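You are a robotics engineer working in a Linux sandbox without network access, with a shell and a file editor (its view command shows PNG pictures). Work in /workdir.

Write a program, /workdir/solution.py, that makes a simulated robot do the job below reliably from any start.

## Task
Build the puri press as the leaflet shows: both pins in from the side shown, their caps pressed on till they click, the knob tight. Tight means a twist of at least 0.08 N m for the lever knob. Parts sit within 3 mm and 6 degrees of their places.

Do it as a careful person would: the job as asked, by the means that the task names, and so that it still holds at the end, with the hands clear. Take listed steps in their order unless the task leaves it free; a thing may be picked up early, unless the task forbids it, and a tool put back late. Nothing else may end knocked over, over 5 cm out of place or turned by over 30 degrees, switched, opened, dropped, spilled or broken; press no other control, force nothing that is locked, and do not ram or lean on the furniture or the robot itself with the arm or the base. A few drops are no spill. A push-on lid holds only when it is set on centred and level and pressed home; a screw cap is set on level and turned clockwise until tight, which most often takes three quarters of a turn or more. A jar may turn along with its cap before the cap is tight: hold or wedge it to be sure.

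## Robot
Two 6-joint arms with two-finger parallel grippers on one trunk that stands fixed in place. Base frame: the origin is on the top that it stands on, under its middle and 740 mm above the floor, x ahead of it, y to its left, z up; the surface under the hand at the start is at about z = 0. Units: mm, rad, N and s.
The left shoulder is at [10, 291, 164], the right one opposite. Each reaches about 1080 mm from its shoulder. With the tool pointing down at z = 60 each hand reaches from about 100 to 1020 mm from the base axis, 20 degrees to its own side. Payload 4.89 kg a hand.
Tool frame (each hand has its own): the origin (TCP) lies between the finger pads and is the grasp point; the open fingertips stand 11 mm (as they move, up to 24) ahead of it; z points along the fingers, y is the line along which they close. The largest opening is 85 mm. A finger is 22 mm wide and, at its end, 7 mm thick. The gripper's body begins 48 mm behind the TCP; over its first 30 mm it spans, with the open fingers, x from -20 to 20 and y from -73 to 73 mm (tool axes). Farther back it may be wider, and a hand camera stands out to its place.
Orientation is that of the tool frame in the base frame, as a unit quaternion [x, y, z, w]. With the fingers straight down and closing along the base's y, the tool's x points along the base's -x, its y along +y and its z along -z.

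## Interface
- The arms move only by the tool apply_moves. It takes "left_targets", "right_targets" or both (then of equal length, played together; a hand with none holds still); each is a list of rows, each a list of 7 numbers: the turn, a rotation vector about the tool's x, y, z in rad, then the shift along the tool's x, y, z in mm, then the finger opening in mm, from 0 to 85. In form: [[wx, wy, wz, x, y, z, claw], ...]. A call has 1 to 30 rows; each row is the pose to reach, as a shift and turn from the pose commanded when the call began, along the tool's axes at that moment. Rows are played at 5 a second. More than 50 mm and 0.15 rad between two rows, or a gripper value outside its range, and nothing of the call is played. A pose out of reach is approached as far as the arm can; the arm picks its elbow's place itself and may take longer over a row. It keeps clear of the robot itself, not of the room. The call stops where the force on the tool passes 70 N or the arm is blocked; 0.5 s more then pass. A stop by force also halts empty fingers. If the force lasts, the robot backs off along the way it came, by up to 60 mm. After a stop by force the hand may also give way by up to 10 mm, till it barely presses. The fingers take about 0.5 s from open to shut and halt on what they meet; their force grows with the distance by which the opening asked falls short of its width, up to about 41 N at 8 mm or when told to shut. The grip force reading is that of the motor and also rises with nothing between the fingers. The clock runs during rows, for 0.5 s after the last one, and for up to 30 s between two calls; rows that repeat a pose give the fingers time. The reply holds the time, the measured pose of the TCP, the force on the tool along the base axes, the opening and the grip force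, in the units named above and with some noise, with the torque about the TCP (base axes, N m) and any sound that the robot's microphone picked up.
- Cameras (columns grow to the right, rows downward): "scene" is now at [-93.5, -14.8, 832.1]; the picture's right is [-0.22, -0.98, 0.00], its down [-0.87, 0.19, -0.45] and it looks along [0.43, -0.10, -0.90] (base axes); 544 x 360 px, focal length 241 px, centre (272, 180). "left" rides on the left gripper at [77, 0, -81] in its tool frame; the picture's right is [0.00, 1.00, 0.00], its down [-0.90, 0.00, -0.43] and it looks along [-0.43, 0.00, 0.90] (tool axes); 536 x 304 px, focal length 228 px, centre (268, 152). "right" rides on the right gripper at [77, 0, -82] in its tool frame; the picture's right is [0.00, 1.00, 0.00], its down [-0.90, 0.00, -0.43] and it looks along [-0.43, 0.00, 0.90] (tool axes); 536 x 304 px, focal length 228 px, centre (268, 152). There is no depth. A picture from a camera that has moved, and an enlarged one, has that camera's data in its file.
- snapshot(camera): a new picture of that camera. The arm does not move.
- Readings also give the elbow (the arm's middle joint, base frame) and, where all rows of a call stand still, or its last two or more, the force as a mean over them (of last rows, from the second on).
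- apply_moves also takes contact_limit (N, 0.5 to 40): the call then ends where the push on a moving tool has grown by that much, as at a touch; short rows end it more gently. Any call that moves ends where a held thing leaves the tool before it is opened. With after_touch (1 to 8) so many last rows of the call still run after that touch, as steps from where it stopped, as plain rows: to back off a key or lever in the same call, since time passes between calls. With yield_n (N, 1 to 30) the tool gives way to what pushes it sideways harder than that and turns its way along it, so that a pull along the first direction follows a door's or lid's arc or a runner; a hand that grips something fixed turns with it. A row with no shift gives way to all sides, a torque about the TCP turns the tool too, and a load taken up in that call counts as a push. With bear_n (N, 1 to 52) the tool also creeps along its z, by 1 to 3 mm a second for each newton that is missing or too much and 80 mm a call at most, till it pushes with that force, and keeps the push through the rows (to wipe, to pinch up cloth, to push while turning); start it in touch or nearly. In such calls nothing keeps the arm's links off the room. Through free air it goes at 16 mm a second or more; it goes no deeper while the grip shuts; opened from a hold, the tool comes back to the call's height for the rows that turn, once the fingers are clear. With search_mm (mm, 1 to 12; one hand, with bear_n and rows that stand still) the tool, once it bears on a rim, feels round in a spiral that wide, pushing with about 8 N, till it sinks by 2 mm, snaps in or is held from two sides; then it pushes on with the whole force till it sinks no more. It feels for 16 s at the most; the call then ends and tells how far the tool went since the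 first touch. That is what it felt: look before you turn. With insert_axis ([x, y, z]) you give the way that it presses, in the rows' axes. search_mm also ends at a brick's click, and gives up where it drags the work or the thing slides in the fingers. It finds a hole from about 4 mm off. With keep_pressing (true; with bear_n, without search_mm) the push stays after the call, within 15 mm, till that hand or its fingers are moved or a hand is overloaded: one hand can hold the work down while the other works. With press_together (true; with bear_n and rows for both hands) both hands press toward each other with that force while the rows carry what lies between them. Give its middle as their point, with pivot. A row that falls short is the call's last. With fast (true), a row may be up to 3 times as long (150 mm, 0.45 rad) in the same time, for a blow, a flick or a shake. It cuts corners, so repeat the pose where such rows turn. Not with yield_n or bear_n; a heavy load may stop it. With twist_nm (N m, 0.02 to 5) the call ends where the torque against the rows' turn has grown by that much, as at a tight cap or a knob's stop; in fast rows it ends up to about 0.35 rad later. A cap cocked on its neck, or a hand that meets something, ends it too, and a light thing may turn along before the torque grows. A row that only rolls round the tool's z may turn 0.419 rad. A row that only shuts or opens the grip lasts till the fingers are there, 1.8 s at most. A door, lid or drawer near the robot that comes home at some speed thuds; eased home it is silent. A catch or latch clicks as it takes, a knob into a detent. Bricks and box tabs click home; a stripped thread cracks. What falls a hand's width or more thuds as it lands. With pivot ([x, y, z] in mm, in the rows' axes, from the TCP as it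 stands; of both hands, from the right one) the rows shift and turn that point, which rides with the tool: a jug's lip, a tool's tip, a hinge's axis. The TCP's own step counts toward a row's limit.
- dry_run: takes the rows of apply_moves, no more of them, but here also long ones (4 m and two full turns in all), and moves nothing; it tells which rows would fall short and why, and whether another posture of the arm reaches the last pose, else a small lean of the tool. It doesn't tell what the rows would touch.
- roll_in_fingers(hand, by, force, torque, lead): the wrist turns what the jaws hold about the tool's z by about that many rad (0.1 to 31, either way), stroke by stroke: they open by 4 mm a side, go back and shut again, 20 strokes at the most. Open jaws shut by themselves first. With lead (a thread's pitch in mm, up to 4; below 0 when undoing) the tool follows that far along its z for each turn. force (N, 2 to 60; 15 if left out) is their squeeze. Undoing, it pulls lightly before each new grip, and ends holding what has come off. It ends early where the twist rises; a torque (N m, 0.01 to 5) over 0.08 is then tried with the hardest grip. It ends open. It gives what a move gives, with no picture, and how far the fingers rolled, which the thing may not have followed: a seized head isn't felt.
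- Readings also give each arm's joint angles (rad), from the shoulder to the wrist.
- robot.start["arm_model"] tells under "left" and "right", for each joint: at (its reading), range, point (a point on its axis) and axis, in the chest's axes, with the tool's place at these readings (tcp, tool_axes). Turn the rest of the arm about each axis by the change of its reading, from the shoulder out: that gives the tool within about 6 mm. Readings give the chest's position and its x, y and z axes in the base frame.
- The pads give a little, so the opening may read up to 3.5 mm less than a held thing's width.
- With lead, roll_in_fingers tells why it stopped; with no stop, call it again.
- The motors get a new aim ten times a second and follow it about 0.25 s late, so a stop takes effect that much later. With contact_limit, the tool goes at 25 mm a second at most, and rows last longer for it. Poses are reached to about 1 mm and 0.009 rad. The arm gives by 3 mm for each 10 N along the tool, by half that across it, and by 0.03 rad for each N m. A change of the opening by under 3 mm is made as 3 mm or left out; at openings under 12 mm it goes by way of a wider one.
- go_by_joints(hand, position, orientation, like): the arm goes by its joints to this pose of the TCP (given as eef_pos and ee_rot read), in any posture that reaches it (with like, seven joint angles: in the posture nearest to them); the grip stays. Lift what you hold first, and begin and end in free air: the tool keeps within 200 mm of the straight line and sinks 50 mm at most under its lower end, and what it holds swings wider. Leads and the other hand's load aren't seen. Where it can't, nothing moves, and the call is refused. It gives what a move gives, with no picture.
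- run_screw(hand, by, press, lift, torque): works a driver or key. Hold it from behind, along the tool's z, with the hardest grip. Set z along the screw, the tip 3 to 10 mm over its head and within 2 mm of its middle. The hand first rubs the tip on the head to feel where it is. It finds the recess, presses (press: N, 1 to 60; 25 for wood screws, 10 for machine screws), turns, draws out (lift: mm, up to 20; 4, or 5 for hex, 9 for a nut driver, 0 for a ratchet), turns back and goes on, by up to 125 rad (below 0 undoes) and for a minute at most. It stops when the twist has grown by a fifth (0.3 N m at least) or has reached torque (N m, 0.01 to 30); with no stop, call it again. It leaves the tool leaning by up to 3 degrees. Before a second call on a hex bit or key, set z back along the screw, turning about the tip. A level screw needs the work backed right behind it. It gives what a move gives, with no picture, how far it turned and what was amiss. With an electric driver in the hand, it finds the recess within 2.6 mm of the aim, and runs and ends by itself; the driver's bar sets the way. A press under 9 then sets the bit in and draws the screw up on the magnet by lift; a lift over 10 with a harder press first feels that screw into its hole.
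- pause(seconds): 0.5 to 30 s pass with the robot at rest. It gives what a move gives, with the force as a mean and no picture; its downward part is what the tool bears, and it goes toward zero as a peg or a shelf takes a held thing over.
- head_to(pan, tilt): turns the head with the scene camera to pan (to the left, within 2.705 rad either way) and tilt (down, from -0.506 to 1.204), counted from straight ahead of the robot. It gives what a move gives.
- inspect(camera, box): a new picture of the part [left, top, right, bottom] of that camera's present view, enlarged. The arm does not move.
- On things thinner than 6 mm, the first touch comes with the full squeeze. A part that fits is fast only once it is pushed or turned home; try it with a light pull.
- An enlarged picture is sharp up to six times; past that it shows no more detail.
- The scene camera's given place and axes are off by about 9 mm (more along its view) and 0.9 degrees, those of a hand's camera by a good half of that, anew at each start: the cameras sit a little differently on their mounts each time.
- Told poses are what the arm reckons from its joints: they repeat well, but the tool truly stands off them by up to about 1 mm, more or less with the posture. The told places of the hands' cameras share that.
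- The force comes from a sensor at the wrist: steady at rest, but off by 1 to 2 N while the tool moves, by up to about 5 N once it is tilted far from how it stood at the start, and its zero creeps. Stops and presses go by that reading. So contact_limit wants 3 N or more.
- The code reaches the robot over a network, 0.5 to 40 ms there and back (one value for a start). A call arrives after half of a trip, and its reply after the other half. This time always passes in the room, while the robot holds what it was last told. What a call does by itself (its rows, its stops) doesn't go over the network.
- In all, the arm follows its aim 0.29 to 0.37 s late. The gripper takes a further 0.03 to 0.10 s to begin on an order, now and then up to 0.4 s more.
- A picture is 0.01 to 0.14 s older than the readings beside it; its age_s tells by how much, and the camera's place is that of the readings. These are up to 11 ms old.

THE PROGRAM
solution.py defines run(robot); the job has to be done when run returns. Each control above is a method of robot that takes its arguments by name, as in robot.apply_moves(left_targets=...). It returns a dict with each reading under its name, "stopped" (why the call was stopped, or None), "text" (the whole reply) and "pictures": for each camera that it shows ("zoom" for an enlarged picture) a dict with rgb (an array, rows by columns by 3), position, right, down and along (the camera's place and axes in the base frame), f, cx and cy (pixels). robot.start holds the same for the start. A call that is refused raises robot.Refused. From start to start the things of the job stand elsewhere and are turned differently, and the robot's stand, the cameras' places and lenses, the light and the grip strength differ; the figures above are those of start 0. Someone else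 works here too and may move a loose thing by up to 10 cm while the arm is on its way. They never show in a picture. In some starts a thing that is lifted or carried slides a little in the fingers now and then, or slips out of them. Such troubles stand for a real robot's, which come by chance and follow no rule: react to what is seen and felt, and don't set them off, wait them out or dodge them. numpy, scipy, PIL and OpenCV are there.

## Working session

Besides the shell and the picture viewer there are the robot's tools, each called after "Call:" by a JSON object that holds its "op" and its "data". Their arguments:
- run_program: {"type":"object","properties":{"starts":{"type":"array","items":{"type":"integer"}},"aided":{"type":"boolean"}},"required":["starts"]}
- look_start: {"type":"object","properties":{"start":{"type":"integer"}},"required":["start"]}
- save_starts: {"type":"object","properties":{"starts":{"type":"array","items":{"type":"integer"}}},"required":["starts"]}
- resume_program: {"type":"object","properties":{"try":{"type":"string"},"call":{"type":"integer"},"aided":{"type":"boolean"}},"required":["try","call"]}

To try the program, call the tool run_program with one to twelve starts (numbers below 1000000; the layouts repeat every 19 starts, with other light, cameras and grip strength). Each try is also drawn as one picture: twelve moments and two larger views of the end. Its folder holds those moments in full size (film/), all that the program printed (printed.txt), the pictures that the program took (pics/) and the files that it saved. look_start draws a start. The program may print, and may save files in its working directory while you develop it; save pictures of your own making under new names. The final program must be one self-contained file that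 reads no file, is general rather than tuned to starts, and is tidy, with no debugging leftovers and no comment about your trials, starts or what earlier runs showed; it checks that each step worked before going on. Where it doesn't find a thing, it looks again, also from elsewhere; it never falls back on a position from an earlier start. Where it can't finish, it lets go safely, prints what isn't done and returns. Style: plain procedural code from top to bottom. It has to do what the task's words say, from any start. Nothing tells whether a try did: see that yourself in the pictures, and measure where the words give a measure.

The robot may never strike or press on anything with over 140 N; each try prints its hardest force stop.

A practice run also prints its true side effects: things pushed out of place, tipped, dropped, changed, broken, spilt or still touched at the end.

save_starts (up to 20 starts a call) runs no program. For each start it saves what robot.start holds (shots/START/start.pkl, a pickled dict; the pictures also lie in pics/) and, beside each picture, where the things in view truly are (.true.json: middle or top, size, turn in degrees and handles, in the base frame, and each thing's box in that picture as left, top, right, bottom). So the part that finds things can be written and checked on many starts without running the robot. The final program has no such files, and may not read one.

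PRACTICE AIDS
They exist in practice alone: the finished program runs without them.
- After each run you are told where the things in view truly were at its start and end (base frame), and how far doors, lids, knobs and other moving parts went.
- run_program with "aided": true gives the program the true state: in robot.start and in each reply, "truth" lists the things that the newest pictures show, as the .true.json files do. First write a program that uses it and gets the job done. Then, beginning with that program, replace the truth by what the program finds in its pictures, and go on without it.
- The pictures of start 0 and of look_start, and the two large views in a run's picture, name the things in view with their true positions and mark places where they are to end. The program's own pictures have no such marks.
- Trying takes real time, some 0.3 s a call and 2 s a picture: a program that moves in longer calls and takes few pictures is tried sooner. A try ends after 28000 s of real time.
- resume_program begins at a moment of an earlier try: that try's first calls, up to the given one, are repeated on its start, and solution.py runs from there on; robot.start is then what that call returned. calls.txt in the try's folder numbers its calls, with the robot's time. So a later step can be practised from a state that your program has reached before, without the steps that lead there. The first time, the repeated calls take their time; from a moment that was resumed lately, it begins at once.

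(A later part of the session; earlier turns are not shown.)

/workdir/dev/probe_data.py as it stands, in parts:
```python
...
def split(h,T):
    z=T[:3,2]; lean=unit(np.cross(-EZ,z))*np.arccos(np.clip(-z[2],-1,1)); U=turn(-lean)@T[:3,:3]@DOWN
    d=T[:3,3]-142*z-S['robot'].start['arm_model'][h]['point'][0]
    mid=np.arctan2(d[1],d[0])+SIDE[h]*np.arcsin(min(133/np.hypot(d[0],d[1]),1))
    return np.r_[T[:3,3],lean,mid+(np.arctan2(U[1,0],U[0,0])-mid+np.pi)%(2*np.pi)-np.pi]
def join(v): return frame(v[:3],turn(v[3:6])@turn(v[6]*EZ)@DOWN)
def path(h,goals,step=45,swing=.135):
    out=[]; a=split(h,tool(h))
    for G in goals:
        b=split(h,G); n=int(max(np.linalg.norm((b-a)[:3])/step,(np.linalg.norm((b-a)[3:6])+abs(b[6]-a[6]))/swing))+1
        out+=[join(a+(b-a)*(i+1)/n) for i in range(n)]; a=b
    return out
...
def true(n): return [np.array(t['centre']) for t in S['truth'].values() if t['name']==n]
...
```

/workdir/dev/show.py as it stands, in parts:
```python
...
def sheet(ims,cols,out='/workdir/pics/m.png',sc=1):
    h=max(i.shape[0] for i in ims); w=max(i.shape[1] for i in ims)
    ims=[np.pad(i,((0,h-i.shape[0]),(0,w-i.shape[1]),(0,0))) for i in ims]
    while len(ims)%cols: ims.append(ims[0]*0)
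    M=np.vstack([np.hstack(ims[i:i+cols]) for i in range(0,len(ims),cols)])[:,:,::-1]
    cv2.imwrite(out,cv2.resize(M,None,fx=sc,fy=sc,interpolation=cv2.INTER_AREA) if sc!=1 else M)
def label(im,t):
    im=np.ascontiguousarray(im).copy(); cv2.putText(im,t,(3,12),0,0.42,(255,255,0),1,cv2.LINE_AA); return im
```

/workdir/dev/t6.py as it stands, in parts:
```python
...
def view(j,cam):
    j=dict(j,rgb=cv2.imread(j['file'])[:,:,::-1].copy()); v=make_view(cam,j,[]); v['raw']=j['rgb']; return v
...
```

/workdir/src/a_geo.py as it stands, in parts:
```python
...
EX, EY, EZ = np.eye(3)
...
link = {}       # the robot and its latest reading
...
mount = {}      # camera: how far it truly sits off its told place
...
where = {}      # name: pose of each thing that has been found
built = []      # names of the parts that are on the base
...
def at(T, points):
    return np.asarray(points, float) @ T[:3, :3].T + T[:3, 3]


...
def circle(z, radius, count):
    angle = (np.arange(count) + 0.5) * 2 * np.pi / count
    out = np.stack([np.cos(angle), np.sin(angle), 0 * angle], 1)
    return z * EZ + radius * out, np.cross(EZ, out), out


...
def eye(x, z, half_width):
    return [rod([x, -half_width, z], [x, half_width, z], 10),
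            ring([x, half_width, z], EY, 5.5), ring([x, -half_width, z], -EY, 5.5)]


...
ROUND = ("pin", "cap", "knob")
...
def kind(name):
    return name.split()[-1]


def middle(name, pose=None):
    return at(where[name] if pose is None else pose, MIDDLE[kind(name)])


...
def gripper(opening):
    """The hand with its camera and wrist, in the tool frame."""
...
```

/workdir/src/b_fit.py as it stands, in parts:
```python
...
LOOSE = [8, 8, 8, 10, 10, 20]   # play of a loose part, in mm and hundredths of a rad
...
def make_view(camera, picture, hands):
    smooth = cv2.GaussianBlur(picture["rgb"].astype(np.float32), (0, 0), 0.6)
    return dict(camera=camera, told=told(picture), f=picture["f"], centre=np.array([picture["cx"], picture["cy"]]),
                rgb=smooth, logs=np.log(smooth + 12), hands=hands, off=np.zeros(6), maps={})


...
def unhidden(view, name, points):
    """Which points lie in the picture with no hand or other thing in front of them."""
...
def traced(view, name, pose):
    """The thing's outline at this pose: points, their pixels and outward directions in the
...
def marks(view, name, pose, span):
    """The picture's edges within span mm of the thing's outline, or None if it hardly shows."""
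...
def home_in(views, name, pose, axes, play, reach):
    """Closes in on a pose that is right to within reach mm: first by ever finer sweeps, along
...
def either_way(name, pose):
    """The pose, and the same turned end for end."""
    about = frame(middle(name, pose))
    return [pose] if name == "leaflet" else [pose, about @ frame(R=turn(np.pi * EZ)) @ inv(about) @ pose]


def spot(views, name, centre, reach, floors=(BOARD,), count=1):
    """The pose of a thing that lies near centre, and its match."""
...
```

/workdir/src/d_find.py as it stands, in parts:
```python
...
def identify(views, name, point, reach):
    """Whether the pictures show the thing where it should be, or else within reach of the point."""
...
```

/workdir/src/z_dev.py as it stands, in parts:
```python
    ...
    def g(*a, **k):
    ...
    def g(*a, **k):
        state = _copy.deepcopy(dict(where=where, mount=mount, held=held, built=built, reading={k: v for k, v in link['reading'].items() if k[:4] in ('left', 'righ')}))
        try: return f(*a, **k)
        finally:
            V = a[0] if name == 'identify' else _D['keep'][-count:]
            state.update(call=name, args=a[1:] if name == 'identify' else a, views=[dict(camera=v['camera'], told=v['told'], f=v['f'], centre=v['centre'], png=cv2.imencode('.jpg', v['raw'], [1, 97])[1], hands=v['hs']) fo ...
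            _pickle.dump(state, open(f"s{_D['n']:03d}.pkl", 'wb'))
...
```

View /workdir/pics/m1.png

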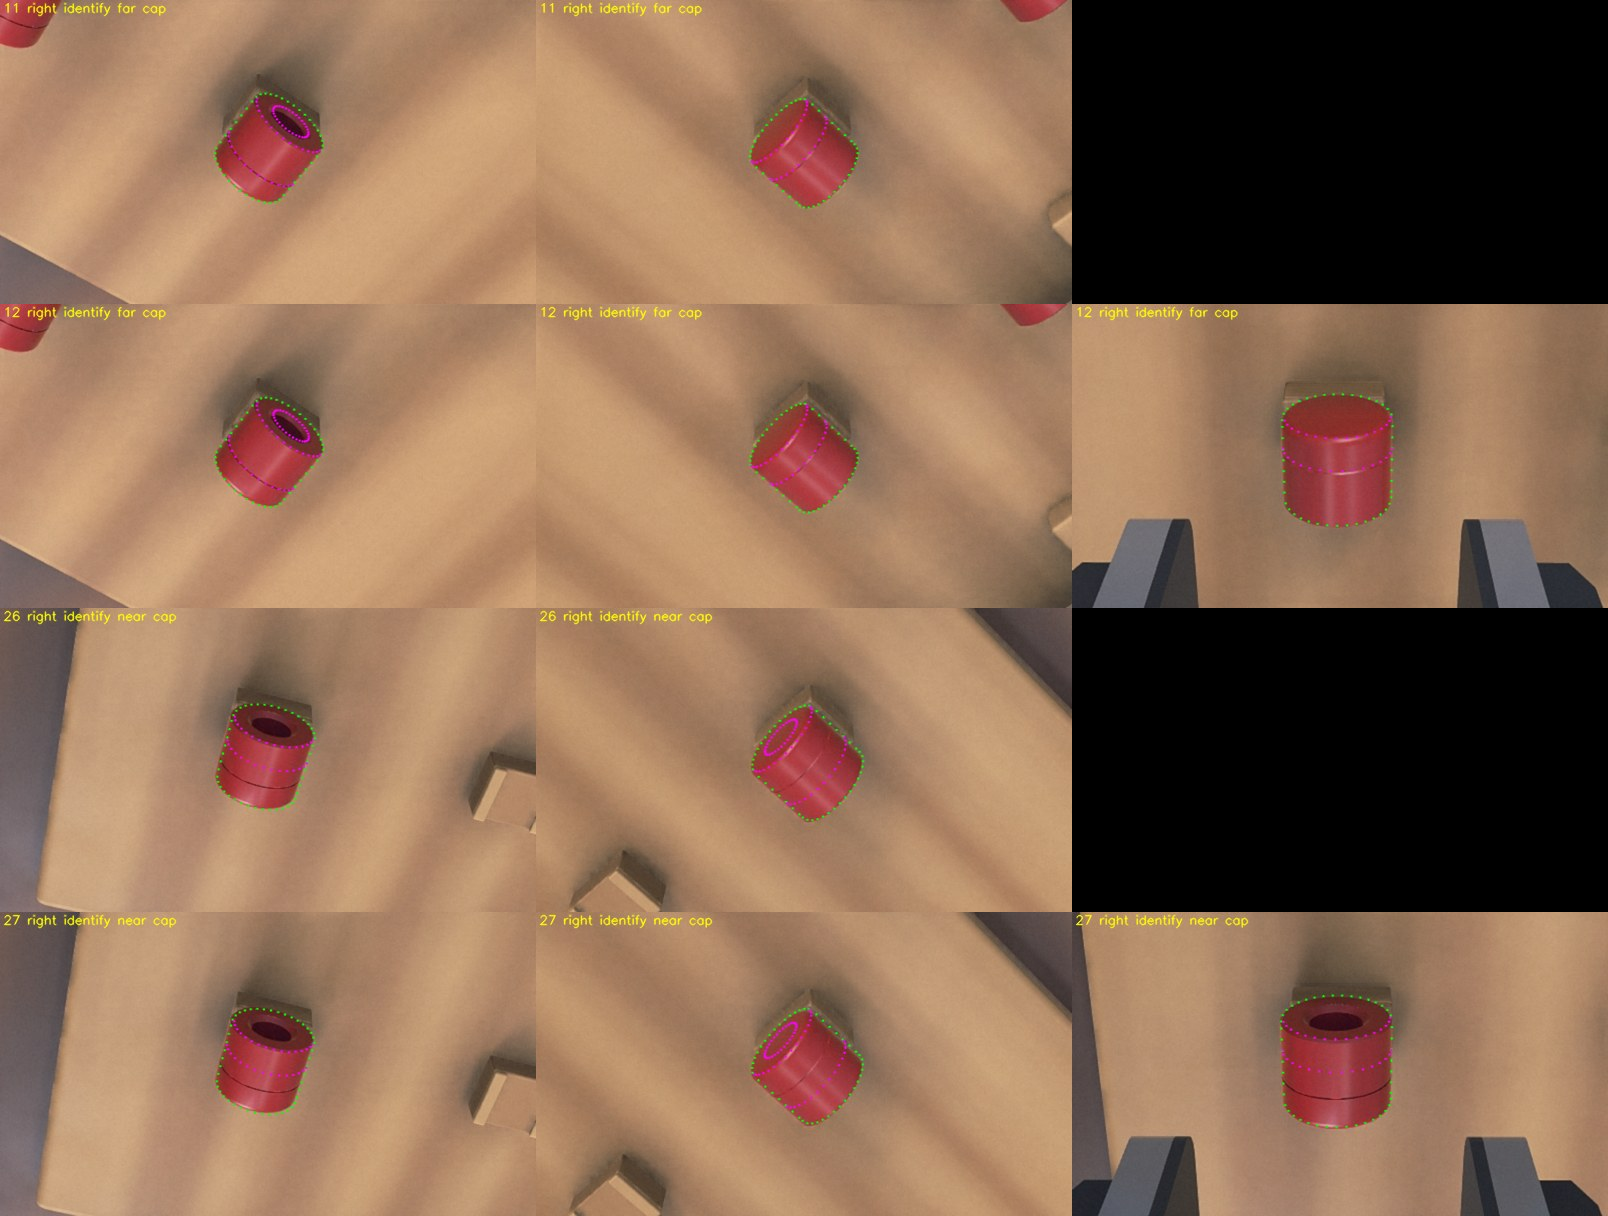

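View /workdir/pics/m2.png

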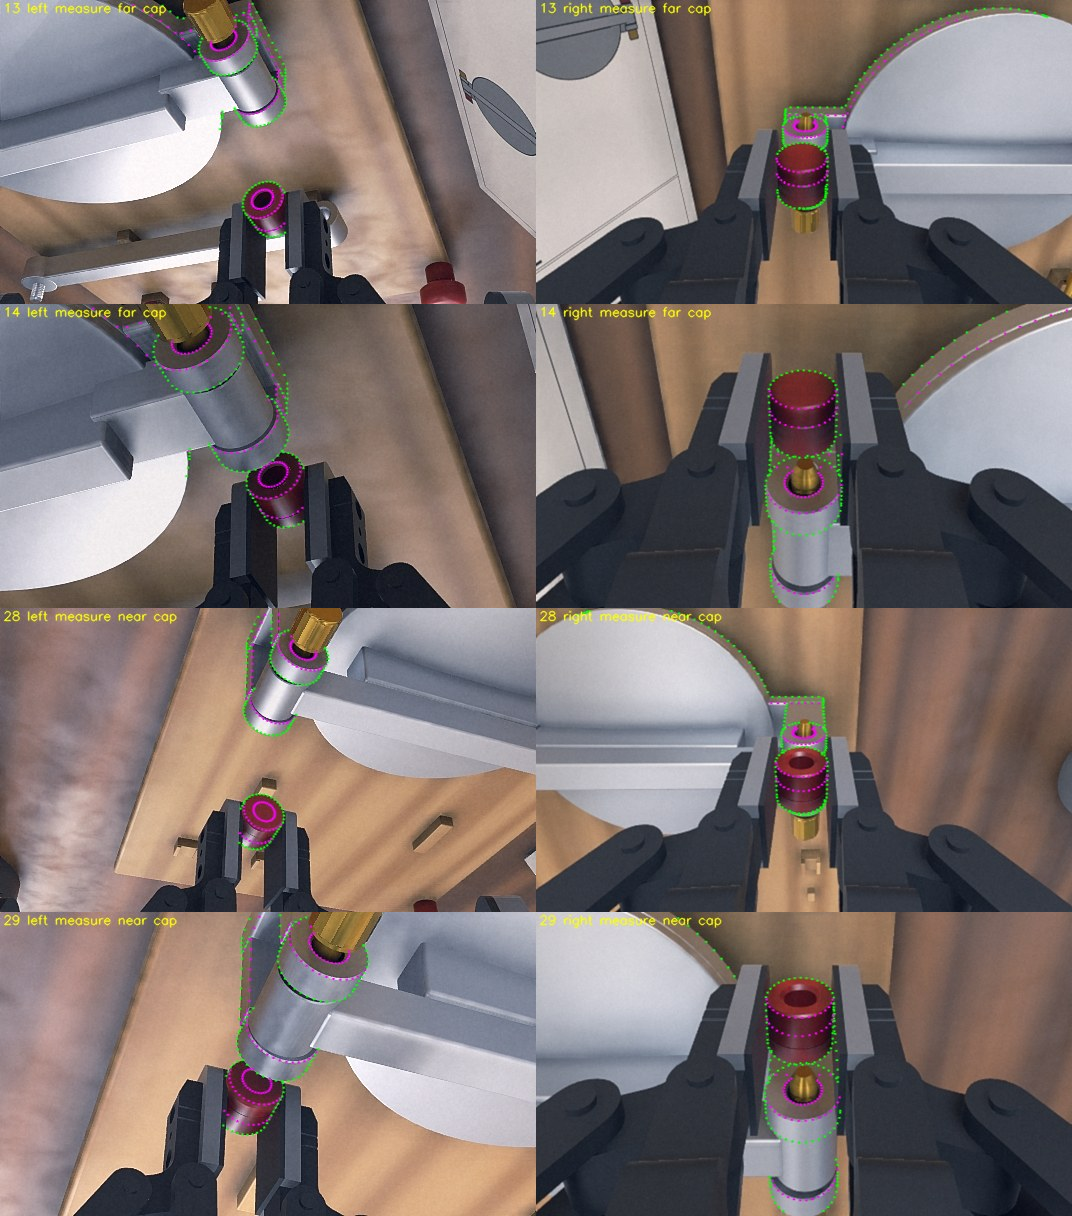

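View /workdir/pics/m.png

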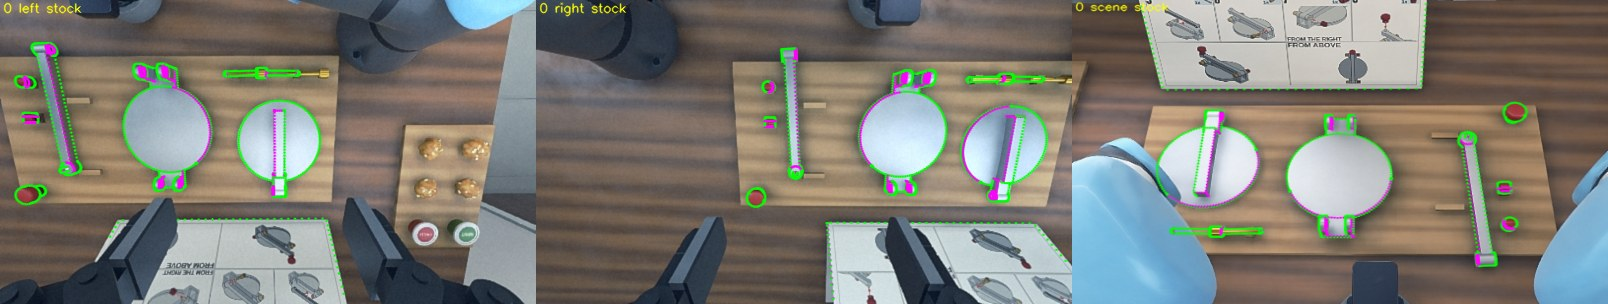

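```bash
cd /workdir; cat > dev/rep.py <<'EOF'
import sys,time,pickle,glob; sys.path.insert(0,'/workdir/dev')
from show import sheet,label
exec(''.join(open(f).read() for f in sorted(glob.glob('/workdir/src/[a-e]_*.py'))))
np.set_printoptions(precision=2,suppress=True,linewidth=160)
def load(f):
    D=pickle.load(open(f,'rb')); V=[]
    for d,k in((where,'where'),(mount,'mount'),(held,'held')): d.clear(); d.update(D[k])
    built[:]=D['built']; link['reading']=D['reading']
    for v in D['views']:
        rgb=cv2.imdecode(v['png'],1)
        w=make_view(v['camera'],dict(rgb=rgb,position=v['told'][:3,3],right=v['told'][:3,0],down=v['told'][:3,1],along=v['told'][:3,2],f=v['f'],cx=v['centre'][0],cy=v['centre'][1]),[(gripper(o),T) for o,T in v['hands']]); w['raw']=rgb; V.append(w)
    return D,V
def draw(view,poses,txt='',sc=1):
    im=cv2.resize(view['raw'],None,fx=sc,fy=sc,interpolation=cv2.INTER_CUBIC)
    for n,T in poses.items():
        P,uv,ac,rim=traced(view,n,T); fr=unhidden(view,n,at(T,P))
        for p,k in zip(uv[fr],rim[fr]): cv2.circle(im,(int(p[0]*sc*16-8),int(p[1]*sc*16-8)),10,(0,255,0) if k else (255,0,255),-1,cv2.LINE_AA,4)
    return label(im,txt)
def ps(n,T):
    return 'None' if T is None else f"{middle(n,T).round(1)} z{T[:3,2].round(2)} yaw{np.degrees(np.arctan2(T[1,0],T[0,0])):.1f}"
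EOF
cat > dev/t20.py <<'EOF'
exec(open('/workdir/dev/rep.py').read())
for f in sorted(glob.glob('/workdir/runs/01[34]_*/s*.pkl')):
    D=pickle.load(open(f,'rb'))
    if D['call']!='identify' or kind(D['args'][0]) not in ROUND: continue
    D,V=load(f); n=D['args'][0]
    identify(V,*D['args']); out=[]
    for p in either_way(n,where[n]):
        e,s,q=home_in(V,n,p,np.eye(3),LOOSE,0)
        t=[m['tinted'].mean() for m in (marks(v,n,q,.8) for v in V) if m]
        out.append(f"ev {e:.0f} sh {s:.2f} tint {np.array(t)}")
    print(f[14:],n,where[n][:3,2],out)
EOF
python dev/t20.py; cat dev/show.py; ls shots | head -30 | tr '\n' ' '; python - <<'EOF'
import json,glob
for s in range(19):
    f=glob.glob(f'/workdir/shots/{s}/**/*scene*.true.json',recursive=True)
    if not f: print(s,'none'); continue
    d=json.load(open(f[0]))
    if s==0: print(type(d), str(d)[:400])
EOF
```

```text
014_start27/s008.pkl far pin [ 0.  1. -0.] ['ev 132 sh 0.80 tint [0.95 0.89]', 'ev -62 sh 0.15 tint [0.15 0.21]']
014_start27/s009.pkl far pin [ 0.    1.   -0.01] ['ev 203 sh 0.81 tint [0.95 0.87 0.93]', 'ev -101 sh 0.14 tint [0.15 0.23 0.21]']
014_start27/s013.pkl far cap [0.16 0.1  0.98] ['ev 21 sh 0.51 tint [0.67 0.86]', 'ev 19 sh 0.49 tint [0.8  0.76]']
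014_start27/s014.pkl far cap [ 0.07 -0.23  0.97] ['ev 22 sh 0.52 tint [0.67 0.66]', 'ev 20 sh 0.51 tint [0.75 0.88]']
014_start27/s015.pkl far cap [0.16 0.11 0.98] ['ev 24 sh 0.53 tint [0.59 0.85]', 'ev 24 sh 0.53 tint [0.85 0.81]']
014_start27/s016.pkl far cap [ 0.12 -0.19  0.97] ['ev 22 sh 0.52 tint [0.74 0.63]', 'ev 23 sh 0.52 tint [0.58 0.8 ]']
014_start27/s017.pkl far cap [ 0.11 -0.19  0.98] ['ev 23 sh 0.53 tint [0.78 0.71]', 'ev 21 sh 0.50 tint [0.58 0.86]']
014_start27/s018.pkl far cap [ 0.06 -0.24  0.97] ['ev 27 sh 0.55 tint [0.76 0.71]', 'ev 23 sh 0.52 tint [0.64 0.84]']
014_start35/s006.pkl far pin [-0.    1.   -0.01] ['ev 117 sh 0.75 tint [0.95 0.89]', 'ev -70 sh 0.13 tint [0.19 0.22]']
014_start35/s007.pkl far pin [-0.    1.   -0.01] ['ev 191 sh 0.79 tint [0.95 0.89 0.84]', 'ev -105 sh 0.13 tint [0.2  0.24 0.17]']
014_start35/s011.pkl far cap [-0.   -1.   -0.02] ['ev 71 sh 0.72 tint [1. 1.]', 'ev 44 sh 0.58 tint [1. 1.]']
014_start35/s012.pkl far cap [-0.   -1.   -0.02] ['ev 103 sh 0.73 tint [1. 1. 1.]', 'ev 60 sh 0.55 tint [1. 1. 1.]']
014_start35/s021.pkl near pin [ 0.01  1.   -0.01] ['ev 132 sh 0.77 tint [0.91 0.93]', 'ev -57 sh 0.17 tint [0.32 0.16]']
014_start35/s022.pkl near pin [ 0.01  1.   -0.01] ['ev 200 sh 0.78 tint [0.91 0.93 0.93]', 'ev -99 sh 0.15 tint [0.33 0.22 0.16]']
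014_start35/s026.pkl near cap [ 0.    1.   -0.01] ['ev 50 sh 0.62 tint [1. 1.]', 'ev 79 sh 0.76 tint [1. 1.]']
014_start35/s027.pkl near cap [-0.  1.  0.] ['ev 82 sh 0.65 tint [1. 1. 1.]', 'ev 125 sh 0.77 tint [1. 1. 1.]']
014_start40/s006.pkl far pin [-0.    1.   -0.01] ['ev 109 sh 0.76 tint [0.95 0.93]', 'ev -20 sh 0.23 tint [0.29 0.3 ]']
014_start40/s007.pkl far pin [-0.    1.   -0.01] ['ev 114 sh 0.75 tint [0.91 0.92]', 'ev 0 sh 0.35 tint [0.45 0.33]']
014_start40/s008.pkl far pin [-0.  1. -0.] ['ev 114 sh 0.75 tint [0.91 0.92]', 'ev 3 sh 0.37 tint [0.48 0.32]']
014_start40/s009.pkl far pin [-0.    1.   -0.01] ['ev 100 sh 0.70 tint [0.9  0.92]', 'ev 5 sh 0.38 tint [0.49 0.31]']
014_start40/s010.pkl far pin [-0.    1.   -0.01] ['ev 114 sh 0.75 tint [0.9  0.93]', 'ev -17 sh 0.26 tint [0.38 0.31]']
014_start40/s011.pkl far pin [-0.    1.   -0.01] ['ev 110 sh 0.73 tint [0.9  0.93]', 'ev -7 sh 0.31 tint [0.46 0.34]']
import pickle,sys,cv2,numpy as np
def sheet(ims,cols,out='/workdir/pics/m.png',sc=1):
    h=max(i.shape[0] for i in ims); w=max(i.shape[1] for i in ims)
    ims=[np.pad(i,((0,h-i.shape[0]),(0,w-i.shape[1]),(0,0))) for i in ims]
    while len(ims)%cols: ims.append(ims[0]*0)
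    M=np.vstack([np.hstack(ims[i:i+cols]) for i in range(0,len(ims),cols)])[:,:,::-1]
    cv2.imwrite(out,cv2.resize(M,None,fx=sc,fy=sc,interpolation=cv2.INTER_AREA) if sc!=1 else M)
def label(im,t):
    im=np.ascontiguousarray(im).copy(); cv2.putText(im,t,(3,12),0,0.42,(255,255,0),1,cv2.LINE_AA); return im
0 1 10 11 12 13 14 15 16 17 18 2 3 4 5 6 7 8 9 <class 'dict'> {'time_s': 0.0, 'things': [{'name': 'press plate', 'centre': [375.0, 150.0, 25.0], 'size': [150.0, 178.0, 26.0], 'yaw': 82.0, 'tilt': 0, 'foot_top_z': [12.0, 38.0], 'box': [186, 157, 224, 197]}, {'name': 'press lever', 'centre': [343.0, -205.0, 33.0], 'size': [24.0, 227.0, 30.0], 'yaw': -90.0, 'tilt': 0, 'foot_top_z': [18.0, 48.0], 'box': [286, 141, 306, 191]}, {'name': 'hinge pin', 'centre': [237
```

```bash
cd /workdir; cat > dev/t21.py <<'EOF'
exec(open('/workdir/dev/rep.py').read())
import json
from PIL import Image
for c in('left','right','scene'): mount[c]=np.zeros(6)
def pic(f):
    d=json.load(open(f+'.json')); d['rgb']=np.array(Image.open(f+'.png').convert('RGB')); return d
p=pic('/workdir/runs/014_start30/pics/009_scene'); print({k:v for k,v in p.items() if k!='rgb'})
EOF
python dev/t21.py; python - <<'EOF'
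import json,glob
for s in range(19):
    f=glob.glob(f'/workdir/shots/{s}/**/*scene*.true.json',recursive=True)
    d=json.load(open(f[0]))['things']
    print(s,' '.join(f"{t['name'].split()[-1][:5]}({t['centre'][0]:.0f},{t['centre'][1]:.0f},{t['centre'][2]:.0f}|{t['yaw']:.0f})" for t in d if t['name'].split()[-1] in('plate','lever','pin','cap','knob','base','leaflet')))
print([t['name'] for t in d])
EOF
```

```text
{'position': [-86.6, -0.0, 824.7], 'right': [-0.0013, -1.0, 0.0], 'down': [-0.8903, 0.0011, -0.4554], 'along': [0.4554, -0.0006, -0.8903], 'f': 208.4, 'cx': 272.0, 'cy': 180.0, 'age_s': 0.039}
0 plate(375,150,25|82) lever(343,-205,33|-90) pin(237,193,26|-85) pin(237,89,26|-85) knob(361,-325,28|124) leafl(599,-74,133|-90) base(332,-50,45|-90)
1 plate(319,195,25|-90) lever(293,-155,33|-90) pin(187,243,26|-85) pin(187,139,26|-85) knob(409,-251,28|141) leafl(558,-2,133|-89) base(282,0,45|-90)
2 plate(269,245,25|-90) lever(200,-143,25|-87) pin(137,189,26|-85) knob(347,-211,28|-108) cap(149,-183,28|0) leafl(510,134,133|-90)
3 plate(369,95,25|-90) lever(292,-384,25|-86) pin(237,143,26|-85) pin(237,39,26|-85) knob(327,-220,28|169) leafl(603,-168,133|-87)
4 plate(330,231,25|16) lever(293,-155,33|-90) pin(187,243,26|-85) pin(187,139,26|-85) knob(386,-202,28|78) leafl(557,-13,133|-87) base(282,0,45|-90)
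5 plate(365,180,25|75) lever(300,-193,32|103) pin(237,193,26|-85) pin(237,89,26|-85) knob(450,-224,28|-61) leafl(600,-44,133|-93) base(332,-50,45|-90)
6 plate(250,145,25|-8) lever(243,-205,33|-90) pin(137,193,26|-85) pin(137,89,26|-85) knob(262,-330,28|12) leafl(513,-59,133|-90) base(232,-50,45|-90)
7 plate(319,195,25|-90) lever(280,-149,33|-89) pin(187,243,26|-85) pin(187,139,26|-85) knob(303,-277,28|57) leafl(557,-46,133|-90) base(282,0,45|-90)
8 plate(374,200,25|17) lever(362,-161,33|-105) pin(237,243,26|-85) pin(237,139,26|-85) knob(537,-268,16|108) leafl(608,-5,133|-91) base(332,0,45|-90)
9 plate(319,195,25|-90) lever(293,-155,33|-90) pin(187,243,26|-85) pin(187,139,26|-85) knob(305,-221,28|56) leafl(546,29,133|-88)
10 plate(269,195,25|-90) lever(243,-155,33|-90) pin(137,243,26|-85) pin(137,139,26|-85) knob(308,-266,28|91) leafl(496,44,133|-90) base(232,0,45|-90)
11 plate(269,245,25|-90) lever(243,-105,33|-90) pin(137,189,26|-85) knob(329,-161,28|-16) leafl(493,119,133|-91) base(232,50,45|-90)
12 plate(369,245,25|-90) lever(343,-105,33|-90) pin(237,293,26|-85) pin(237,189,26|-85) knob(407,-232,28|98) leafl(606,90,133|-91) base(332,50,45|-90)
13 plate(269,245,25|-90) lever(243,-105,33|-90) pin(137,189,26|-85) knob(374,-237,28|-3) leafl(519,-7,133|-89) base(232,50,45|-90)
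14 plate(377,269,25|-84) lever(343,-105,33|-90) pin(237,293,26|-85) pin(237,189,26|-85) knob(354,-226,28|143) cap(249,-183,28|0) cap(309,-183,28|0) leafl(590,101,133|-89) base(332,50,45|-90)
15 plate(269,195,25|-90) lever(195,-150,33|112) pin(137,243,26|-85) pin(137,139,26|-85) knob(356,-245,28|7) cap(149,-233,28|0) cap(209,-233,28|0) leafl(515,-28,133|-90) base(232,0,45|-90)
16 plate(369,145,25|-90) lever(313,-197,34|89) pin(237,193,26|-67) pin(237,89,26|-98) knob(467,-314,28|162) leafl(599,-16,133|-89) base(332,-50,45|-90)
17 plate(369,195,25|-90) lever(343,-155,33|-90) pin(237,243,26|-85) pin(237,139,26|-85) knob(341,-275,28|-95) leafl(610,-2,133|-92)
18 plate(319,195,25|-90) lever(293,-155,33|-90) pin(187,243,26|-85) pin(187,139,26|-85) knob(288,-288,28|146) leafl(554,42,133|-86) base(282,0,45|-90)
['press plate', 'press lever', 'hinge pin', 'hinge pin', 'lever knob', 'puri press leaflet', 'red chutney pot', 'egg pakoda', 'green chutney pot', 'platter', 'egg pakoda', 'press base', 'egg pakoda', 'small bamboo board']
```

```bash
cd /workdir; cat > dev/t21.py <<'EOF'
exec(open('/workdir/dev/rep.py').read())
import json
from PIL import Image
for c in('left','right','scene'): mount[c]=np.zeros(6)
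def view(f):
    d=json.load(open(f+'.json')); d['rgb']=np.array(Image.open(f+'.png').convert('RGB')); v=make_view('scene',d,[]); v['raw']=d['rgb']; return v
ims=[]
for r in sorted(glob.glob('/workdir/runs/01[1-4]_*')):
    w=sorted(glob.glob(r+'/pics/*_scene.png'))[1][:-4]; z=sorted(glob.glob(r+'/pics/*_zoom.png'))[0][:-4]
    w,z=view(w),view(z); where.clear()
    t=time.time(); g,s=spot([z],'base',np.array([330,0,20]),(220,330),count=2)
    p,s2=spot([w],'leaflet',g[:3,3]+190*EX,(150,280),count=2)
    print(r[14:],ps('base',g),round(s,2),ps('leaflet',p),round(s2,2),round(time.time()-t,1))
    ims.append(draw(w,{'base':g,'leaflet':p},r[14:],2)[140:500,300:800])
sheet(ims,4)
EOF
python dev/t21.py
```

```text
011_start100 [330.9 -56.7  27. ] z[-0.01  0.01  1.  ] yaw0.3 0.72 [501.1 -43.8   0.1] z[0. 0. 1.] yaw-1.7 0.88 1.3
011_start122 [339.6  -6.2  27.7] z[-0.01  0.    1.  ] yaw-0.1 0.78 [518.  -10.1   0.1] z[0. 0. 1.] yaw-0.7 0.94 1.2
011_start25 [231.3 -53.3  21.9] z[-0.01  0.    1.  ] yaw-0.1 0.74 [414.  -61.7  -0.4] z[-0.  0.  1.] yaw-0.2 0.9 1.2
011_start40 [214.1  27.3  24.6] z[0.   0.01 1.  ] yaw-0.5 0.75 [394.3 108.2  -0.5] z[0. 0. 1.] yaw0.4 0.8 0.9
011_start60 [ 331.  -104.5   39.4] z[-0.01  0.    1.  ] yaw-0.4 0.71 [ 514.6 -185.5    0. ] z[-0.  0.  1.] yaw3.0 0.67 1.2
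011_start80 [275.5   1.2  28.5] z[-0.01  0.    1.  ] yaw1.4 0.8 [453.6 -12.3   0.3] z[0. 0. 1.] yaw4.4 0.9 1.0Traceback (most recent call last):
  File "/workdir/dev/t21.py", line 9, in <module>
    w=sorted(glob.glob(r+'/pics/*_scene.png'))[1][:-4]; z=sorted(glob.glob(r+'/pics/*_zoom.png'))[0][:-4]
      ~~~~~~~~~~~~~~~~~~~~~~~~~~~~~~~~~~~~~~~~^^^
IndexError: list index out of range
```

View /workdir/pics/m.png

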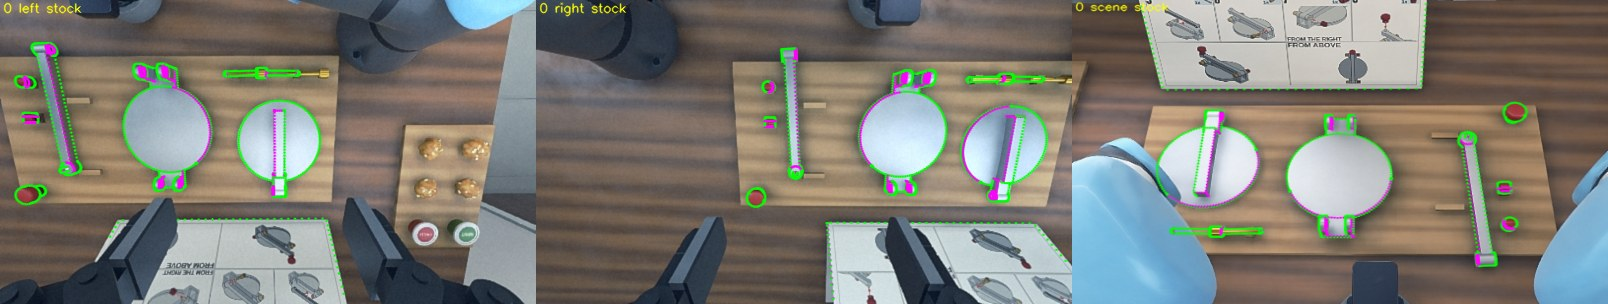

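```bash
cd /workdir; sed -i "s#'/workdir/runs/01\[1-4\]_\*'#'/workdir/runs/014_*'#" dev/t21.py; python dev/t21.py; ls runs/014_start35/pics | head -20 | tr '\n' ' '
```

```text
014_start27 [320.5   2.1  34.7] z[-0. -0.  1.] yaw0.2 0.79 [501.1  -3.3   0.4] z[-0.  0.  1.] yaw0.8 0.71 1.2
014_start30 [221.6  46.2  22.3] z[ 0.02 -0.01  1.  ] yaw0.2 0.59 [373.  110.6  -0.1] z[-0. -0.  1.] yaw0.1 0.27 1.1
014_start35 [323.1 -50.9  23.1] z[ 0.01 -0.    1.  ] yaw-0.4 0.75 [491.1 -19.2  -0.4] z[ 0. -0.  1.] yaw1.0 0.91 1.2
014_start40 [214.2  27.8  23.5] z[0.01 0.02 1.  ] yaw-0.7 0.73 [395.2 108.7  -0.6] z[0. 0. 1.] yaw0.3 0.83 1.1
000_left.json 000_left.png 000_right.json 000_right.png 000_scene.json 000_scene.png 009_scene.json 009_scene.png 010_zoom.json 010_zoom.png 015_zoom.json 015_zoom.png 019_zoom.json 019_zoom.png 026_zoom.json 026_zoom.png 033_zoom.json 033_zoom.png 038_zoom.json 038_zoom.png 
```

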